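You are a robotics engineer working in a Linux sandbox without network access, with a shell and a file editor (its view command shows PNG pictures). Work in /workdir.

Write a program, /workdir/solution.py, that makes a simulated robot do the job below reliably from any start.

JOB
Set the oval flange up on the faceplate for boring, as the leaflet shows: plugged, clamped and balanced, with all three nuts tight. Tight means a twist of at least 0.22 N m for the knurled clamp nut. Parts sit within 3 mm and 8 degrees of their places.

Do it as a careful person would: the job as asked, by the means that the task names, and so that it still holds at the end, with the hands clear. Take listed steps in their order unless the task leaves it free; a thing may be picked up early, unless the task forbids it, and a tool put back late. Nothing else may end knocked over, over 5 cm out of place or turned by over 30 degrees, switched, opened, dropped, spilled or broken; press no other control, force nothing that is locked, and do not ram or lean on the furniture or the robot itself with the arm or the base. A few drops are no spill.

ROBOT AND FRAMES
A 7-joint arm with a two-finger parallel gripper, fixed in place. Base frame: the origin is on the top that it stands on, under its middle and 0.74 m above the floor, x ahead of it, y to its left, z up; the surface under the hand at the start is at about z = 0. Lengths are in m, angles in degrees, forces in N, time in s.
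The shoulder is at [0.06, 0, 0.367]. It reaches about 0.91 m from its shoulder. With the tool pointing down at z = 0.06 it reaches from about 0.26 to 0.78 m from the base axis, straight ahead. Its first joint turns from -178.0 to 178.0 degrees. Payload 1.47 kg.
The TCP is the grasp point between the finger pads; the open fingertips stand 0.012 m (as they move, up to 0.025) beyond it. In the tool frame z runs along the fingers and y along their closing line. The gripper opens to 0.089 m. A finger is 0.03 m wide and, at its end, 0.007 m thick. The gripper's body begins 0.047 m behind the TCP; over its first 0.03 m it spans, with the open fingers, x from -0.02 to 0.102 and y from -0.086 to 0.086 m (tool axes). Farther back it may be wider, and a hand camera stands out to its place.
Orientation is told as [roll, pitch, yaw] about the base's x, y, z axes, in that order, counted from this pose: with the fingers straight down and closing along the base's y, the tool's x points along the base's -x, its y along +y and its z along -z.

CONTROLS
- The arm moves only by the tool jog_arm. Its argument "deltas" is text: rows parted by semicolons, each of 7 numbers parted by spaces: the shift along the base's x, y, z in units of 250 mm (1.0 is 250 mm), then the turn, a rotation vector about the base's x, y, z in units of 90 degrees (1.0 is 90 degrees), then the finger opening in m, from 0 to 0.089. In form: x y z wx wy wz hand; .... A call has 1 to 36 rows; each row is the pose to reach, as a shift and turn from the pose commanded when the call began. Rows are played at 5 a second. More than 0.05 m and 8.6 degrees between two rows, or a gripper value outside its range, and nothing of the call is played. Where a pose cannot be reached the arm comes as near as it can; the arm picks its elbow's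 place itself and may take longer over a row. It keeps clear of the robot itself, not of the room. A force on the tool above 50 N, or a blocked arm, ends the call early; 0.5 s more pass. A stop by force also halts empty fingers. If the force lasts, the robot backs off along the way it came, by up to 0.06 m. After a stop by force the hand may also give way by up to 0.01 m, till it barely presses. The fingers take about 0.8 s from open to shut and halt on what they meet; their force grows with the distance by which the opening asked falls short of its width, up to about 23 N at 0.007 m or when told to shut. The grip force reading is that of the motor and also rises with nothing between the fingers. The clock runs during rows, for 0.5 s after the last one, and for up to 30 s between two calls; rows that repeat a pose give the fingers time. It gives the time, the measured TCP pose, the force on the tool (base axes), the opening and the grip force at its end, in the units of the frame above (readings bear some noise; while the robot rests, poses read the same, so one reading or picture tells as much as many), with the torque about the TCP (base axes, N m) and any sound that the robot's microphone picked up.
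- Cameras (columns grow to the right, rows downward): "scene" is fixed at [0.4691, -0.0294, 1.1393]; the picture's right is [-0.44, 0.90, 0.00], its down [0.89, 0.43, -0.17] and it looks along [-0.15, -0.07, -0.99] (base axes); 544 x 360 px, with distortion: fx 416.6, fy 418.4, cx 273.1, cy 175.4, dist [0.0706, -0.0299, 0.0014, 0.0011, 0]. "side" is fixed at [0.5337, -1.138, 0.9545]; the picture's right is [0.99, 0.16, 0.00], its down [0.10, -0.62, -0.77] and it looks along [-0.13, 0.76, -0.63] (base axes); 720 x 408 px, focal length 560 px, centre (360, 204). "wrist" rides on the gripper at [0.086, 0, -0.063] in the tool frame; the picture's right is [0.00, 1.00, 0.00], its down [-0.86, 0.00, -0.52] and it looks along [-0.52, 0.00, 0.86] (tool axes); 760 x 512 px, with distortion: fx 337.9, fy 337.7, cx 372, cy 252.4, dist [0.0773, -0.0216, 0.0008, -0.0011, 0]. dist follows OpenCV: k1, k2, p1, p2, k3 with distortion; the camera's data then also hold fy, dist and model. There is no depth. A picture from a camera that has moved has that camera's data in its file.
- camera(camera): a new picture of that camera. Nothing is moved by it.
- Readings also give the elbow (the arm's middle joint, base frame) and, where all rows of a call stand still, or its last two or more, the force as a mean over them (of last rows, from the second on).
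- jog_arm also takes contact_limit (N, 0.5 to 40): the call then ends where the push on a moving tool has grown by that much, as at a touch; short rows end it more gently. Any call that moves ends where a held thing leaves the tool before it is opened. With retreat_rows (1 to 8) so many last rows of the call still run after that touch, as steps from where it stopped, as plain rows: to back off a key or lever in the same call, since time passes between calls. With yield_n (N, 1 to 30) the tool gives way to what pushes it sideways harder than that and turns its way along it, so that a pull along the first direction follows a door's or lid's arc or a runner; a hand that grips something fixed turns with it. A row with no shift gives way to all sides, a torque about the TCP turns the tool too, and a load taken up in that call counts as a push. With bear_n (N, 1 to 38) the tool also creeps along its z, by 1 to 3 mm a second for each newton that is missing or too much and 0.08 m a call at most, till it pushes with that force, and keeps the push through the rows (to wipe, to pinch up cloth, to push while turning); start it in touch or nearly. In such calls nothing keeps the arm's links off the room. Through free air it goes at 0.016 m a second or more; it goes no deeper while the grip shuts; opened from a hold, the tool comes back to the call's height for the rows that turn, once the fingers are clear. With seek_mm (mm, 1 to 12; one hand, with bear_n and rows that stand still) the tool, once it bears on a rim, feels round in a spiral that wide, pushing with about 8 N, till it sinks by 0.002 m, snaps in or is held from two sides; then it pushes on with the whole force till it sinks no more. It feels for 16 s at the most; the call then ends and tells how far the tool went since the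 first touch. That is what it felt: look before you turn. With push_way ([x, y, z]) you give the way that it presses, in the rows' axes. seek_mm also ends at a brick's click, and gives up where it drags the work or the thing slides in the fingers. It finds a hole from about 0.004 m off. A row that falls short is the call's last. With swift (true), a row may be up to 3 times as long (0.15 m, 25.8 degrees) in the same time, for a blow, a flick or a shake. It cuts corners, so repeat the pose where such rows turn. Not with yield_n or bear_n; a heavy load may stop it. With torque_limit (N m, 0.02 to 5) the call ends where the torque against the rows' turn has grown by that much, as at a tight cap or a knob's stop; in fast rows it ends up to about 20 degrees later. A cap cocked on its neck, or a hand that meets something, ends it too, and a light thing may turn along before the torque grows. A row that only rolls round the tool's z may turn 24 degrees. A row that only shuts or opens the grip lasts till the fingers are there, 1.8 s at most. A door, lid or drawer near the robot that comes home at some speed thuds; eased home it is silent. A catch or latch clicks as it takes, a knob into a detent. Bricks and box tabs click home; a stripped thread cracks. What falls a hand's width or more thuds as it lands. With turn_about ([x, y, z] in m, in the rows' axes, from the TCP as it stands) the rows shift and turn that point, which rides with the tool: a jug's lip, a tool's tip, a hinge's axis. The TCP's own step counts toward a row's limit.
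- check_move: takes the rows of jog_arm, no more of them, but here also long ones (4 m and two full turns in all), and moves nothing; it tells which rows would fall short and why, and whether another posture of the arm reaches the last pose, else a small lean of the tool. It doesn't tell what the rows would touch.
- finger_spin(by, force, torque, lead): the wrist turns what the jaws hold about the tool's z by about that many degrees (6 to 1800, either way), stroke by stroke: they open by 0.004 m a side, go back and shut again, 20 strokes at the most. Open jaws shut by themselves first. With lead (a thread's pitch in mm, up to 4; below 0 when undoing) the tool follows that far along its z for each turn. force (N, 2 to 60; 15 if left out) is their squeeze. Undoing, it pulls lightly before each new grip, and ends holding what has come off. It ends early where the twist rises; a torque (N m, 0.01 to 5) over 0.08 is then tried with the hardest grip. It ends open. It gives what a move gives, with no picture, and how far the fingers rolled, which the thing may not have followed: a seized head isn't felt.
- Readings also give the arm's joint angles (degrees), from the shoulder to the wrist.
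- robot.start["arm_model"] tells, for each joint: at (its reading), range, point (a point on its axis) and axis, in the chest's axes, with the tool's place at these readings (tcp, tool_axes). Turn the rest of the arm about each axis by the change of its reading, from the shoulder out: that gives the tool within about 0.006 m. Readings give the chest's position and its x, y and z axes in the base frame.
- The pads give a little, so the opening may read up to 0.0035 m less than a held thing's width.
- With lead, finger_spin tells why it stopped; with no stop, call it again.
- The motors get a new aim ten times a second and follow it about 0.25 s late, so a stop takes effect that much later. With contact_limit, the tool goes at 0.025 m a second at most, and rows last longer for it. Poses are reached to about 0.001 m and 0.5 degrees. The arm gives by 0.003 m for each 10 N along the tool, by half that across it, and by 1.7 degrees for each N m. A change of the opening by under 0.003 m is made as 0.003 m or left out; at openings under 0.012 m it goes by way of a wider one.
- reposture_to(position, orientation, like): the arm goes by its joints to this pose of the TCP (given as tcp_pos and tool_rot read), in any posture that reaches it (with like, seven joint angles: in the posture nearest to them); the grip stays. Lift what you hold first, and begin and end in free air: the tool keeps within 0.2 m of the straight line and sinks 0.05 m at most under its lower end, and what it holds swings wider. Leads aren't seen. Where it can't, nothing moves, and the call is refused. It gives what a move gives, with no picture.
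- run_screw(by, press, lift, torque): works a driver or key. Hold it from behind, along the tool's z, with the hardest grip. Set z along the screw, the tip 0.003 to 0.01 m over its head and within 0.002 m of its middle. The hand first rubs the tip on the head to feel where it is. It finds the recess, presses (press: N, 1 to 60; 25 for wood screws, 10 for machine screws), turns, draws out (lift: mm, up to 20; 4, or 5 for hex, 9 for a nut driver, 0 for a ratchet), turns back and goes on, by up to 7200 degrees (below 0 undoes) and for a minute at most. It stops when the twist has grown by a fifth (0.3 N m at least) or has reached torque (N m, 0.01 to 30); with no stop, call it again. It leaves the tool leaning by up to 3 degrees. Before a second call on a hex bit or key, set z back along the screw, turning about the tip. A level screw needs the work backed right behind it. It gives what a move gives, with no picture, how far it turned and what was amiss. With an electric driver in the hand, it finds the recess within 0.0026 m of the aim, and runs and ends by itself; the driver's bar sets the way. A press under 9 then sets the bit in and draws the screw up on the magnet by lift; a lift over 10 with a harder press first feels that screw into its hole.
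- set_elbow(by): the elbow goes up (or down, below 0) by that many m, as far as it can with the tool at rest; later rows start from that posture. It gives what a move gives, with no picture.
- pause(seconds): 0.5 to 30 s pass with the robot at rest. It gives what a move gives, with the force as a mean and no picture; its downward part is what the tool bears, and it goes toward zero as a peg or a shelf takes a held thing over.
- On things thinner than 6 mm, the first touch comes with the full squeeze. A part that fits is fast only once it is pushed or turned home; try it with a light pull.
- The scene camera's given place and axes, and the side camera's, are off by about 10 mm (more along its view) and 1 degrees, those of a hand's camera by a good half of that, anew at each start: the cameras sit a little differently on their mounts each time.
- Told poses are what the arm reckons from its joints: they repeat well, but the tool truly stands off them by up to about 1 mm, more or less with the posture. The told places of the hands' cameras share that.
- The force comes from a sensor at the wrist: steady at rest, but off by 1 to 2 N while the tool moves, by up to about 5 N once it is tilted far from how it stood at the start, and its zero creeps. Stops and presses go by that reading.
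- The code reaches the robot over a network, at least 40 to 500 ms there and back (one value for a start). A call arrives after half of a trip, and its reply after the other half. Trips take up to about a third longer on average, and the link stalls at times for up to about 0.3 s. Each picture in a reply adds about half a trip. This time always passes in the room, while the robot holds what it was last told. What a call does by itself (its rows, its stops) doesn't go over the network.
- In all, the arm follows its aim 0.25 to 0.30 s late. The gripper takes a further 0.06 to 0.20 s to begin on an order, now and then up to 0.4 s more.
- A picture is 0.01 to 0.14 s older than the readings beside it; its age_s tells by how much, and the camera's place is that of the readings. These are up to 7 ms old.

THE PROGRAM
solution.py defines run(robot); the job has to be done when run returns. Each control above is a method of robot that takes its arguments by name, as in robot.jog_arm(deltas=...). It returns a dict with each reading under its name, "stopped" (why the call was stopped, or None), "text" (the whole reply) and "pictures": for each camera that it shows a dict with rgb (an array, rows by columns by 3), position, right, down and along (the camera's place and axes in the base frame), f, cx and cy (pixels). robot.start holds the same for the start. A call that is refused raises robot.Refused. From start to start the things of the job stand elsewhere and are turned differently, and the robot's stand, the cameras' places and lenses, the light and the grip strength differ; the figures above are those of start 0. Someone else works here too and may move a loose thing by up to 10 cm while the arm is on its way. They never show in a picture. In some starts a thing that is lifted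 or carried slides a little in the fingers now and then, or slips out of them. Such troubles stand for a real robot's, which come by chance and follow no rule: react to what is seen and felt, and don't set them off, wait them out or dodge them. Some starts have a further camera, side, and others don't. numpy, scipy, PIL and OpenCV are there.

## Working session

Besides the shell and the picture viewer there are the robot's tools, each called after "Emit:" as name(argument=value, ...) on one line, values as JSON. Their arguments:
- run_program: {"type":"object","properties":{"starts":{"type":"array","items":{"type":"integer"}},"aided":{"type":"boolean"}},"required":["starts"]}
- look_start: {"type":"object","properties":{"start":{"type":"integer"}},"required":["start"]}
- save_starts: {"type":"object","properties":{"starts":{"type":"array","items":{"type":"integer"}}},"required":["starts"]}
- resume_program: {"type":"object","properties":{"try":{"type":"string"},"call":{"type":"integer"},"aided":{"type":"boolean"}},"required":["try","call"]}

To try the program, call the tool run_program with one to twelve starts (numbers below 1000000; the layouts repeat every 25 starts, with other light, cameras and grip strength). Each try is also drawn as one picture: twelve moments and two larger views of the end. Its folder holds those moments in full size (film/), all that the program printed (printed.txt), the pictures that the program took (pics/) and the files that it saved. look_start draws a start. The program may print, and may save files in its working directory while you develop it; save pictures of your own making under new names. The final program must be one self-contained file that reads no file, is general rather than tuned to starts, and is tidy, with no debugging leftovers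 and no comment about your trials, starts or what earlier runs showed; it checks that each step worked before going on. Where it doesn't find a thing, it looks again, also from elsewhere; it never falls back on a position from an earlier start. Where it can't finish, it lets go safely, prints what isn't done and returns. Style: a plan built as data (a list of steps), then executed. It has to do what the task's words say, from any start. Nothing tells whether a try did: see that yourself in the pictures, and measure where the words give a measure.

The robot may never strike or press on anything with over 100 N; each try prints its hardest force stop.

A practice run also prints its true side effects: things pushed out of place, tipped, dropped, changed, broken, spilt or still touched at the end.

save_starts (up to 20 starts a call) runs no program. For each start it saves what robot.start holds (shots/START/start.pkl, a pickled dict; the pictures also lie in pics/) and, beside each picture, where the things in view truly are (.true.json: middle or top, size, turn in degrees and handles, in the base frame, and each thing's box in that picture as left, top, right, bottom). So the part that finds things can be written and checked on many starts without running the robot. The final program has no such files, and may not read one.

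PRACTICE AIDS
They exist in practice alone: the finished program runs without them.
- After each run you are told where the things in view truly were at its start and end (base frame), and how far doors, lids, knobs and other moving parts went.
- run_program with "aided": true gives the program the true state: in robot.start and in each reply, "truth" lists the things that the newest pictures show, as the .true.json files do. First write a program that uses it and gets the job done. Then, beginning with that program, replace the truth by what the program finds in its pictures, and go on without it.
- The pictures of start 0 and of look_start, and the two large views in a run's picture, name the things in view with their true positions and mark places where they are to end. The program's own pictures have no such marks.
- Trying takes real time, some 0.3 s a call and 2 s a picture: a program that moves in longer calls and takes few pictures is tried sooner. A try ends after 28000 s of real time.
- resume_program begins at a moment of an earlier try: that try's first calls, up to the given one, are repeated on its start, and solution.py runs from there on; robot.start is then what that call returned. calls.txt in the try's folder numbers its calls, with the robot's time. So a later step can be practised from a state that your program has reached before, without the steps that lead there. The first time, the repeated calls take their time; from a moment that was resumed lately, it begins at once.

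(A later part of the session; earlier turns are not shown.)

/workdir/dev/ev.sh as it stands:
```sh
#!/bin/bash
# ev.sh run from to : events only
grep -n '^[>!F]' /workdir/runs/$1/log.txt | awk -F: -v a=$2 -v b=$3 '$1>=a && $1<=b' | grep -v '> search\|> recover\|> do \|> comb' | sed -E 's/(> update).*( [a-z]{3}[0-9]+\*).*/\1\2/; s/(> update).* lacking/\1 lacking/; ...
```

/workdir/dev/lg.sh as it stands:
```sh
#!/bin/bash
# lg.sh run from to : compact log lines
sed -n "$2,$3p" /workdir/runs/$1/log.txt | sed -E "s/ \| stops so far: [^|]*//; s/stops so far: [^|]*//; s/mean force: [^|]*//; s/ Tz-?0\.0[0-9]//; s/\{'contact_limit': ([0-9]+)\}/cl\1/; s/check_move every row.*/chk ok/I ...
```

View /workdir/runs/031_start426/film.png

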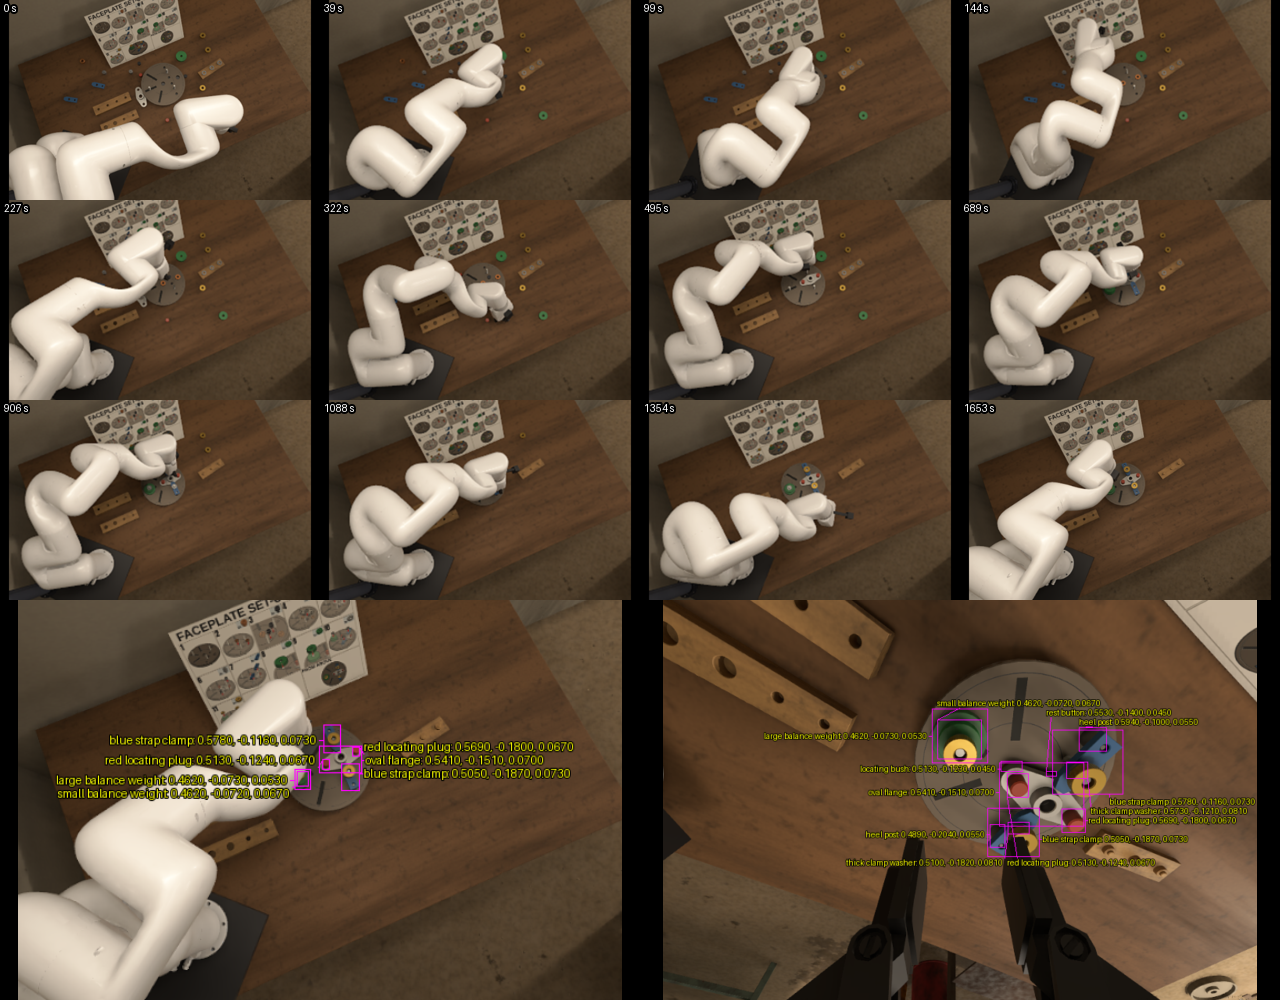

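```bash
cd /workdir/dev; ./lg.sh 031_start219 76 88 190; ./ev.sh 031_start219 88 150 170;  ./ev.sh 031_start219 312 335 190
```

```text
> do outer bush = None 
> choose first rest button = Grasp(4.0 button([270.1 191.4 10.1] z[0.0, 0.0, 1.0] y0 s0.80) Aim([270.1 191.4 37.6] y210 tw168 p0.0) o30) 
 # 54 chk ok
 # 55 jog 9 t134 [269.2 192.9 122.1] F [-0.3 -0.1 0.1] w28.8 q 74 -8 -35 166 -14 21 22 
 # 56 jog 2 t136 [270.2 192.5 82.6] F [-0.2 0.2 0.0] w28.8 q 78 6 -31 165 16 10 1 
 # 57 pic 17
> recognise button([270.1 191.4 10.1] z[0.0, 0.0, 1.0] y0 s0.80) = button([268.1 192.9 10.1] z[0.0, 0.0, 1.0] y-0 s0.84) 
 # 58 jog 3 cl5 t139 [267.4 193.2 37.5] F [-0.2 0.0 0.5] w28.8 q 54 19 -0 161 42 0 -18 
 # 59 jog 2 t140 [267.3 193.1 37.5] F [-0.3 0.0 0.5] w0.0 q 54 19 -0 161 42 0 -18 
 # 60 jog 2 t142 [267.3 193.1 37.4] F [-0.2 0.0 0.6] w30.0 q 54 19 -0 161 42 0 -18 
! fetch first rest button Trouble the fingers missed the rest button
 # 61 jog 3 cl15 t145 [267.6 193.0 97.6] F [-0.4 0.1 0.1] w30.0 q 81 0 -38 166 -0 13 14 
 # 62 chk ok
97:> update but77*
100:> choose first rest button = Grasp(9.7 button([153.6 -24.6 10.7] z[0, 0, 1.0] y0 s0.71) Aim([161.0 -28.8 37.4] y150 tw166 p-38.0) o30) cpu5
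106:> recognise button([153.6 -24.6 10.7] z[0, 0, 1.0] y0 s0.71) = button([152.8 -25.1 10.6] z[0, 0, 1.0] y-0 s0.78) 
110:> fetch first rest button button([9.7 0 26.2] z[-0.62, 0, -0.79] y-36) cpu5
114:> measure_hold button([9.7 0 26.2] z[-0.62, 0, -0.79] y-36) 
115:> line_up seat = Aim([382.3 43.7 71.5] y225 tw217 p-38.0) 5.0mm 
117:> lower Aim([382.3 43.7 71.5] y225 tw217 p-38.0) 5.0mm 6 = 5.0mm 
121:> inspect 1 off [1.2 -0.9 -0.4] tilt0 s0.37
131:> inspect 3 off [-0.4 1.1 0.8] tilt0 s0.93
132:> check first rest button = True 
134:> choose second rest button = Grasp(10.5 button([267.5 256.3 8.8] z[-0.02, 1.0, 0.01] y95 s0.77) Aim([267.2 274.7 29.6] y271 tw218 p-38.0) o30) 
139:> recognise button([267.5 256.3 8.8] z[-0.02, 1.0, 0.01] y95 s0.77) = button([266.3 256.9 8.8] z[-0.02, 1.0, 0] y124 s0.92) 
143:> fetch second rest button button([-1.7 0 27.7] z[0.78, 0, -0.62] y-0) 
144:> line_up seat 
148:> measure_hold button([-1.3 -0.1 30.4] z[0.69, 0, -0.72] y0 s0.89) 
313:> choose second heel post = Grasp(2.1 post([310.7 428.8 28.9] z[0, 0, 1.0] y0 s0.68) Aim([310.7 428.8 46.9] y240 tw180 p0.0) o32) 
318:> recognise post([310.7 428.8 28.9] z[0, 0, 1.0] y0 s0.68) = post([306.9 426.8 29.0] z[0, 0, 1.0] y-0 s0.77) 
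319:! fetch second heel post Trouble the heel post does not lie as it seemed to
324:> choose second heel post = Grasp(2.1 post([306.9 426.8 29.0] z[0, 0, 1.0] y-0 s0.77) Aim([306.9 426.8 46.9] y240 tw180 p0.0) o32) 
329:> recognise post([306.9 426.8 29.0] z[0, 0, 1.0] y-0 s0.77) = post([306.9 427.2 29.1] z[0, 0, 1.0] y-0 s0.79) 
333:> fetch second heel post post([0 0 18.0] z[0, 0, -1.0] y60) cpu2
```

```bash
cd /workdir/dev; ./lg.sh 031_start426 79 88 190; ./ev.sh 031_start426 88 260 170
```

```text
 # 56 jog 2 t136 [575.4 34.6 84.1] F [0.1 -0.2 0.3] w28.9 q -34 41 39 115 -42 39 32 
 # 57 pic 18
> recognise button([575.8 34.9 10.8] z[-0.0, -0.0, 1.0] y0 s0.83) = button([575.2 35.0 10.7] z[0.0, 0.0, 1.0] y0 s0.83) 
 # 58 jog 3 cl5 t139 [575.4 35.4 37.9] F [0.0 -0.1 0.2] w28.9 q -30 47 34 113 -46 35 34 
 # 59 jog 2 t141 [575.4 35.1 37.8] F [0.1 0.1 0.6] w18.0 q -30 46 34 113 -46 34 35 
 # 60 jog 7 t144 [574.6 35.3 126.3] F [0.1 0.3 -0.2] w18.0 q -38 36 44 116 -37 42 29 
> fetch first rest button = None button([0.0 -0.0 27.5] z[-0.0, 0.0, -1.0] y-0 s0.00) 
 # 61 chk ok
 # 62 jog 10 t146 [565.9 -37.7 129.1] F [-0.2 -1.0 0.1] w0.0 q -48 35 46 118 -37 42 9 | heard: thud | stopped in row 4: the held thing left the tool; the commanded pose is now the measured o
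! line_up seat Trouble the rest button has left the fingers
88:! line_up seat Trouble the rest button has left the fingers
99:> update lacking [] 
102:> choose first rest button = Grasp(4.3 button([596.7 -212.7 10.9] z[0, 0, 1.0] y-0 s0.76) Aim([601.3 -216.6 38.4] y140 tw162 p0.0) o30) 
107:> recognise button([596.7 -212.7 10.9] z[0, 0, 1.0] y-0 s0.76) = button([596.7 -212.2 10.8] z[0, 0, 1.0] y-0 s0.85) 
111:> fetch first rest button button([-6.0 0 27.5] z[0, 0, -1.0] y-40) 
115:> measure_hold button([-6.1 -0.5 27.1] z[0, 0, -1.0] y-40 s0.57) 
116:> line_up seat = Aim([556.9 -135.1 72.0] y225 tw240 p0) 0.0mm 
118:> lower Aim([556.9 -135.1 72.0] y225 tw240 p0) 0.0mm 6 = -0.1mm 
122:> inspect 1 off [-0.1 -0.3 0.1] tilt0
133:> inspect 3 off [0.3 0.1 0.5] tilt0 s0.88
134:> check first rest button = True 
136:> choose second rest button = Grasp(5.0 button([595.4 -36.1 10.9] z[0, 0, 1.0] y0 s0.67) Aim([602.3 -30.3 38.4] y220 tw223 p0.0) o30) 
141:> recognise button([595.4 -36.1 10.9] z[0, 0, 1.0] y0 s0.67) = button([593.5 -36.0 10.8] z[0, 0, -1.0] y180 s0.72) 
142:! fetch second rest button Trouble the rest button does not lie as it seemed to
147:> choose second rest button = Grasp(6.7 button([593.5 -36.0 10.8] z[0, 0, -1.0] y180 s0.72) Aim([601.3 -26.8 26.3] y230 tw233 p0.0) o30) cpu3
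152:> recognise button([593.5 -36.0 10.8] z[0, 0, -1.0] y180 s0.72) = button([593.6 -36.3 10.8] z[0, 0, -1.0] y180 s0.71) 
156:> fetch second rest button button([-12.0 0 15.5] z[0, 0, 1.0] y-130) cpu4
157:> line_up seat 
158:> line_up seatB 
159:> line_up seatB 
160:> line_up seatB 
164:> measure_hold button([-12.4 -0.1 15.7] z[-0.01, 0, 1.0] y-130 s0.78) 
165:> line_up seatB = Aim([402.6 -283.9 26.8] y234 tw273 p0.3) 0.0mm 
167:> lower Aim([402.6 -283.9 26.8] y234 tw273 p0.3) 0.0mm 4 = 0.0mm 
180:> update lacking [] 
182:> put_down 
183:> choose second rest button = Grasp(3.2 button([398.6 -294.7 11.0] z[0, 0, 1.0] y0 s0.69) Aim([398.6 -294.7 38.5] y140 tw181 p0.0) o30) 
188:> recognise button([398.6 -294.7 11.0] z[0, 0, 1.0] y0 s0.69) = button([395.6 -292.7 10.9] z[0, 0, -1.0] y-180 s0.80) 
189:! fetch second rest button Trouble the rest button does not lie as it seemed to
194:> choose second rest button = Grasp(13.8 button([395.6 -292.7 10.9] z[0, 0, -1.0] y-180 s0.80) Aim([386.8 -300.1 29.2] y220 tw263 p52.0) o30) 
199:> recognise button([395.6 -292.7 10.9] z[0, 0, -1.0] y-180 s0.80) = button([395.3 -293.6 10.9] z[0, 0, -1.0] y-180 s0.85) 
203:> fetch second rest button button([-7.3 0 20.3] z[-0.79, 0, 0.62] y-126) cpu2
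204:> line_up seat 
205:> line_up seatB 
206:> line_up seatB 
210:> measure_hold button([-7.6 -0.2 20.5] z[-0.79, 0, 0.61] y-126 s0.59) 
211:> line_up seatB = Aim([401.6 -281.3 28.5] y244 tw283 p-19.9) 2.5mm 
213:> lower Aim([401.6 -281.3 28.5] y244 tw283 p-19.9) 2.5mm 4 = 2.5mm 
226:> update but75*
228:> put_down cpu5
229:> choose second rest button = Grasp(13.3 button([398.4 -287.0 7.8] z[-0.45, -0.84, 0.31] y-119 s0.75) Aim([388.5 -305.4 29.2] y242 tw285 p52.0) o30) cpu3
234:> recognise button([398.4 -287.0 7.8] z[-0.45, -0.84, 0.31] y-119 s0.75) = button([398.3 -288.1 7.8] z[-0.45, -0.83, 0.33] y-118 s0.81) 
238:> fetch second rest button button([-4.0 0 29.6] z[-0.34, 0, -0.94] y-180) cpu4
242:> measure_hold button([-4.0 0 29.6] z[-0.34, 0, -0.94] y-180) 
243:> line_up seat = Aim([538.3 -153.2 71.5] y225 tw243 p-19.8) 5.0mm 
245:> lower Aim([538.3 -153.2 71.5] y225 tw243 p-19.8) 5.0mm 6 = 5.0mm 
249:> inspect 1 off [-0.2 0 -0.2] tilt0 s0.73
250:> check second rest button = True 
252:> choose flange = Grasp(3.2 flange([416.5 -39.3 13.8] z[0, 0, 1.0] y-137 s0.79) Aim([414.6 -37.0 37.9] y310 tw316 p0.0) o44) 
257:> recognise flange([416.5 -39.3 13.8] z[0, 0, 1.0] y-137 s0.79) = flange([416.9 -39.2 13.9] z[0, 0, 1.0] y-137 s0.61) 
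```

```bash
cd /workdir; ls dev dev/src; wc -l dev/src/*.py solution.py; ls runs | tail -12
```

```text
dev:
a1.py
a2.py
a3.py
a4.py
a5.py
a6.py
base.py
bench0.pkl
bench1.pkl
bench10.pkl
bench11.pkl
bench2.pkl
bench3.pkl
bench4.pkl
bench5.pkl
bench6.pkl
bench7.pkl
bench8.pkl
bench9.pkl
black.npy
build.sh
cal0.pkl
cal0.py
cal1.pkl
cal1.py
cals.pkl
col.py
cols.pkl
dbg.py
drop.py
e1.py
e2.py
e3.py
e4.py
e5.py
e6.py
ed.py
ev.sh
exp2.py
exp3.py
exp4.py
exp5.py
exp6.py
exp7.py
exp8.py
exp9.py
exp_survey.py
geo.py
lg.sh
o1.txt
o2.txt
plates.pkl
prof.py
res.py
rv.py
sol.py
sol_015.py
sol_016.py
sol_021.py
sol_031.py
spots.pkl
src
src_014
st.py
sv.py
t1.py
t10.py
t11.py
t12.py
t13.py
t14.py
t15.py
t16.py
t17.py
t18.py
t19.py
t2.py
t20.py
t21.py
t22.py
t23.py
t24.py
t25.py
t26.py
t27.py
t28.py
t29.py
t3.py
t4.py
t5.py
t6.py
t7.py
t8.py
t9.py
tmp.py
tr.py
tw.sh
u1.py
u10.py
u2.py
u3.py
u4.py
u5.py
u6.py
u7.py
u8.py
u9.py
wrap.py

dev/src:
a_shapes.py
b_view.py
b_xsearch.py
c_hand.py
c_room.py
d_arm.py
e_job.py
f_job.py
   302 dev/src/a_shapes.py
   356 dev/src/b_view.py
   185 dev/src/b_xsearch.py
   138 dev/src/c_hand.py
   337 dev/src/c_room.py
   124 dev/src/d_arm.py
   166 dev/src/e_job.py
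   488 dev/src/f_job.py
  2192 solution.py
  4288 total
027_start24
028_start24
029_start24
030_start24
031_start149
031_start219
031_start245
031_start296
031_start322
031_start373
031_start400
031_start426
```

```bash
cd /workdir/dev; cat build.sh; cat src/e_job.py
```

```text
#!/bin/bash
cd /workdir/dev; cat src/*.py > sol.py
if [ -n "$1" ]; then cat sol.py "$@" > ../solution.py; else cp sol.py ../solution.py; fi
# ---------------------------------------------------------------- the job

@dataclass(frozen=True)
class Step:
    """A part and its seat on the faceplate, in mm: where its foot goes, and how far it slides in."""
    what: str
    shape: Shape
    at: tuple
    slides: float
    yaw: float = 0


PLAN = [
    Step('centre bush', BUSH, (0, 0, -12), 12),
    Step('outer bush', BUSH, (80, 0, -12), 12),
    Step('first rest button', BUTTON, (40, 17, -12), 12),
    Step('second rest button', BUTTON, (40, -17, -12), 12),
    Step('flange', FLANGE, (40, 0, 10), 0),
    Step('centre plug', PLUG, (0, 0, 0), 22),
    Step('outer plug', PLUG, (80, 0, 0), 22),
    Step('first heel post', POST, (40, 74, -12), 12),
    Step('second heel post', POST, (40, -74, -12), 12),
    Step('first strap', STRAP, (40, 51, 22), 27, yaw=-90),
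    Step('second strap', STRAP, (40, -51, 22), 27, yaw=90),
    Step('large weight', LARGE_WEIGHT, (-72, 0, 0), 45),
    Step('small weight', SMALL_WEIGHT, (-72, 0, 14), 31),
    Step('first clamp washer', WASHER, (40, 44, 32), 17),
    Step('second clamp washer', WASHER, (40, -44, 32), 17),
    Step('weight washer', WASHER, (-72, 0, 28), 17),
    Step('first clamp nut', NUT, (40, 44, 37), 12),
    Step('second clamp nut', NUT, (40, -44, 37), 12),
    Step('weight nut', NUT, (-72, 0, 33), 12),
]


class Bench:
    """What is known to be where."""

    def __init__(self, plate, views):
        self.plate = plate
        sheet = find_leaflet(views, plate)
        self.furniture = [Thing(FACEPLATE, plate), Thing(STUD_SHAPES, plate), Thing(STAND, np.eye(4)),
                          sheet, Thing(PROP, sheet.T)]
        self.loose, self.missed, self.fitted = [], [], {}
        for view in views:
            view.screens += self.furniture
        search = Search(views, plate[:3, 3], 0.62)
        racks = [rack for shape in (LOW_RACK, TALL_RACK, HOLDER) for rack in search.find(shape, UPRIGHT, 0)]
        racks = [rack for rack in distinct(racks) if rack.score > 0.35]
        self.furniture += racks + [Thing(PEGS, rack.T) for rack in racks if rack.shape is HOLDER]
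        bare = search.plain_places('bench')
        self.bare = bare[(abs(apply(inverse(plate), bare)[:, :2]) < BENCH_SIZE / 2 - 0.11).all(1)]
        for view in views:
            view.screens += racks
        self.update(search)

    @property
    def fixed(self):
        return self.furniture + list(self.fitted.values())

    def room(self, without=None):
        return Room([thing for thing in self.fixed + self.loose if thing is not without], WALLS @ inverse(self.plate))

    def seat(self, step):
        return Seat(Thing(step.shape, self.plate @ pose(np.array(step.at) * MM, step.yaw)), step.slides * MM)

    def spare_seat(self, thing, stance):
        """A free spot to put a part down and take it anew, where the hand can lean as far as righting it takes."""
        room = self.room(thing)
        gaps = room.tree.query(self.bare + UP * 0.03)[0]
        costs = [max(0, 0.08 - gap) * 40 + abs(apart(at, SHOULDER) - 0.45) * 3 + apart(at, self.plate[:3, 3])
                 for at, gap in zip(self.bare, gaps)]
        options = [(spot, azimuth(spot) + side) for spot in self.bare[np.argsort(costs)] for side in (75, -75)]

        def roomy(option):
            spot, top = option
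            aims = [Aim(spot + 0.04 * UP, top + skew + turn, pitch).backed(back)
                    for skew in (-12, 12) for turn, pitch in ((0, 45), (180, -45)) for back in (0, APPROACH)]
            return room.passes(aims, 0.04, None, 4 * MM)

        spot, top = next(filter(roomy, options), options[0])
        return Seat(resting(thing.shape, stance, 0, spot, top), 0.04, on_bench=True)

    def stock(self, shape):
        """The loose parts of a kind to choose from; those that have strayed onto the faceplate must go first."""
        parts = [thing for thing in self.loose if thing.shape is shape]
        return [thing for thing in parts if apart(thing.middle, self.plate[:3, 3]) < FACEPLATE.radius
                and thing.middle[2] > FACE_HEIGHT - 0.01] or parts

    def wanted(self, shape):
        return sum(step.shape is shape and step not in self.fitted for step in PLAN)

    def lacking(self, score=LIKELY):
        """The kinds of part of which too few are known with that score."""
        return [shape for shape in PARTS
                if sum(thing.shape is shape and thing.score > score for thing in self.loose) < self.wanted(shape)]

    def footings(self, shape, usual):
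        """The ways a part may rest, as (stance, level, what it rests on); either the usual ones or the rest."""
        flat = (LOW_RACK, TALL_RACK, HOLDER, FACEPLATE) + (FLANGE, STRAP, LARGE_WEIGHT, SMALL_WEIGHT) * (not usual)
        tops = [(apply(thing.T, thing.shape.solids[0].corners)[:, 2].max(), thing)
                for thing in self.fixed if thing.shape in flat]
        if usual:
            pegs = [(PEG_SHOULDER, thing) for _, thing in tops if thing.shape is HOLDER and shape is WASHER]
            holes = [(top - shape.stem, thing) for top, thing in tops if thing.shape is not HOLDER and shape.stem]
            return [(UPRIGHT, level, thing) for level, thing in [(0, None)] + pegs + holes]
        stances = [UPRIGHT, LYING] + [UPTURNED] * (not shape.two_faced) + [LEANING] * (shape in (BUSH, BUTTON, PLUG))
        unseen_racks = [rack for rack in (LOW_RACK, TALL_RACK) if 0 < shape.stem < rack.height]
        return ([(stance, top, thing) for stance, (top, thing) in product(stances, [(0, None)] + tops)][1:]
                + [(UPRIGHT, rack.height - shape.stem, None) for rack in unseen_racks])

    def doubts(self, thing):
        """How often the hand has come for such a thing at this very place in vain."""
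        return sum(other.shape is thing.shape and np.linalg.norm(other.middle - thing.middle) < 8 * MM
                   for other in self.missed)

    def weighed(self, thing, views):
        """The thing, judged on what the known parts around it do not account for, and doubted for each miss there."""
        others = [other for other in self.loose if apart(other.middle, thing.middle) < 0.1 and not other.ousts(thing)]
        score = judge(thing, [view.without(others) for view in views]).score
        return Thing(thing.shape, thing.T, score * 0.85 ** self.doubts(thing))

    def finds(self, search, shape, usual):
        """The parts of one kind that the search shows."""
        for stance, level, support in self.footings(shape, usual):
            if support is None:
                yield from search.find(shape, stance, level)
            elif search.reaches(support):
                yield from (thing for thing in search.part(support).find(shape, stance, level)
                            if support.holds(np.r_[thing.middle[:2], support.middle[2]][None], 4 * MM)[0])

    def clashes(self, thing):
        """Whether the thing would lie inside a fitted part or on its twin, other than on its way to a seat."""
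        seats = [self.seat(step).thing for step in PLAN if step.shape is thing.shape and step not in self.fitted]
        return (all(apart(thing.middle, seat.middle) > 5 * MM for seat in seats)
                and any(thing.overlaps(other) or other.shape is thing.shape and apart(thing.middle, other.middle) < 0.02
                        for other in self.fitted.values()))

    def keep(self, things):
        """Takes the likeliest of these things, as many as are wanted, for the loose parts."""
        things = distinct(thing for thing in things if thing.score > LIKELY and not self.clashes(thing))
        self.loose = [thing for shape in PARTS
                      for thing in [other for other in things if other.shape is shape][:self.wanted(shape)]]

    def update(self, search):
        """Checks the parts that these views should show, and looks for those that are lacking, in ever rarer ways."""
        def add(things, least):
            things = [self.weighed(thing, search.views) for thing in things if thing.score > least]
            self.keep(self.loose + [thing for thing in things if thing.score > least])

        shown = [thing for thing in self.loose if search.covers(thing)]
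        self.loose = [thing for thing in self.loose if thing not in shown]
        add([settle(search.snap([thing]), search.views) for thing in shown], LIKELY)
        usual = [thing for shape in self.lacking(SURE) for thing in self.finds(search, shape, True)]
        add(usual, LIKELY)
        for shape in self.lacking(SURE):
            others = [thing for thing in self.loose if thing.shape is not shape]
            rare = [thing for thing in self.finds(search, shape, False) if not any(map(thing.ousts, others))]
            add(rare, LIKELY if shape in self.lacking() else SURE)
            if shape in self.lacking(SURE):
                others += list(self.fitted.values()) + [thing for thing in self.loose if thing.score > SURE]
                room = Room(self.furniture + others, WALLS @ inverse(self.plate))
                doubtful = distinct(thing for thing in usual + rare if thing.shape is shape
                                    and all(np.linalg.norm(thing.middle - other.middle) > 0.008 for other in others))
                add([thing for thing in map(search.propped, doubtful[:6])
                     if thing and room.gap(thing) < 4 * MM and not any(map(thing.overlaps, others))], SURE)
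```

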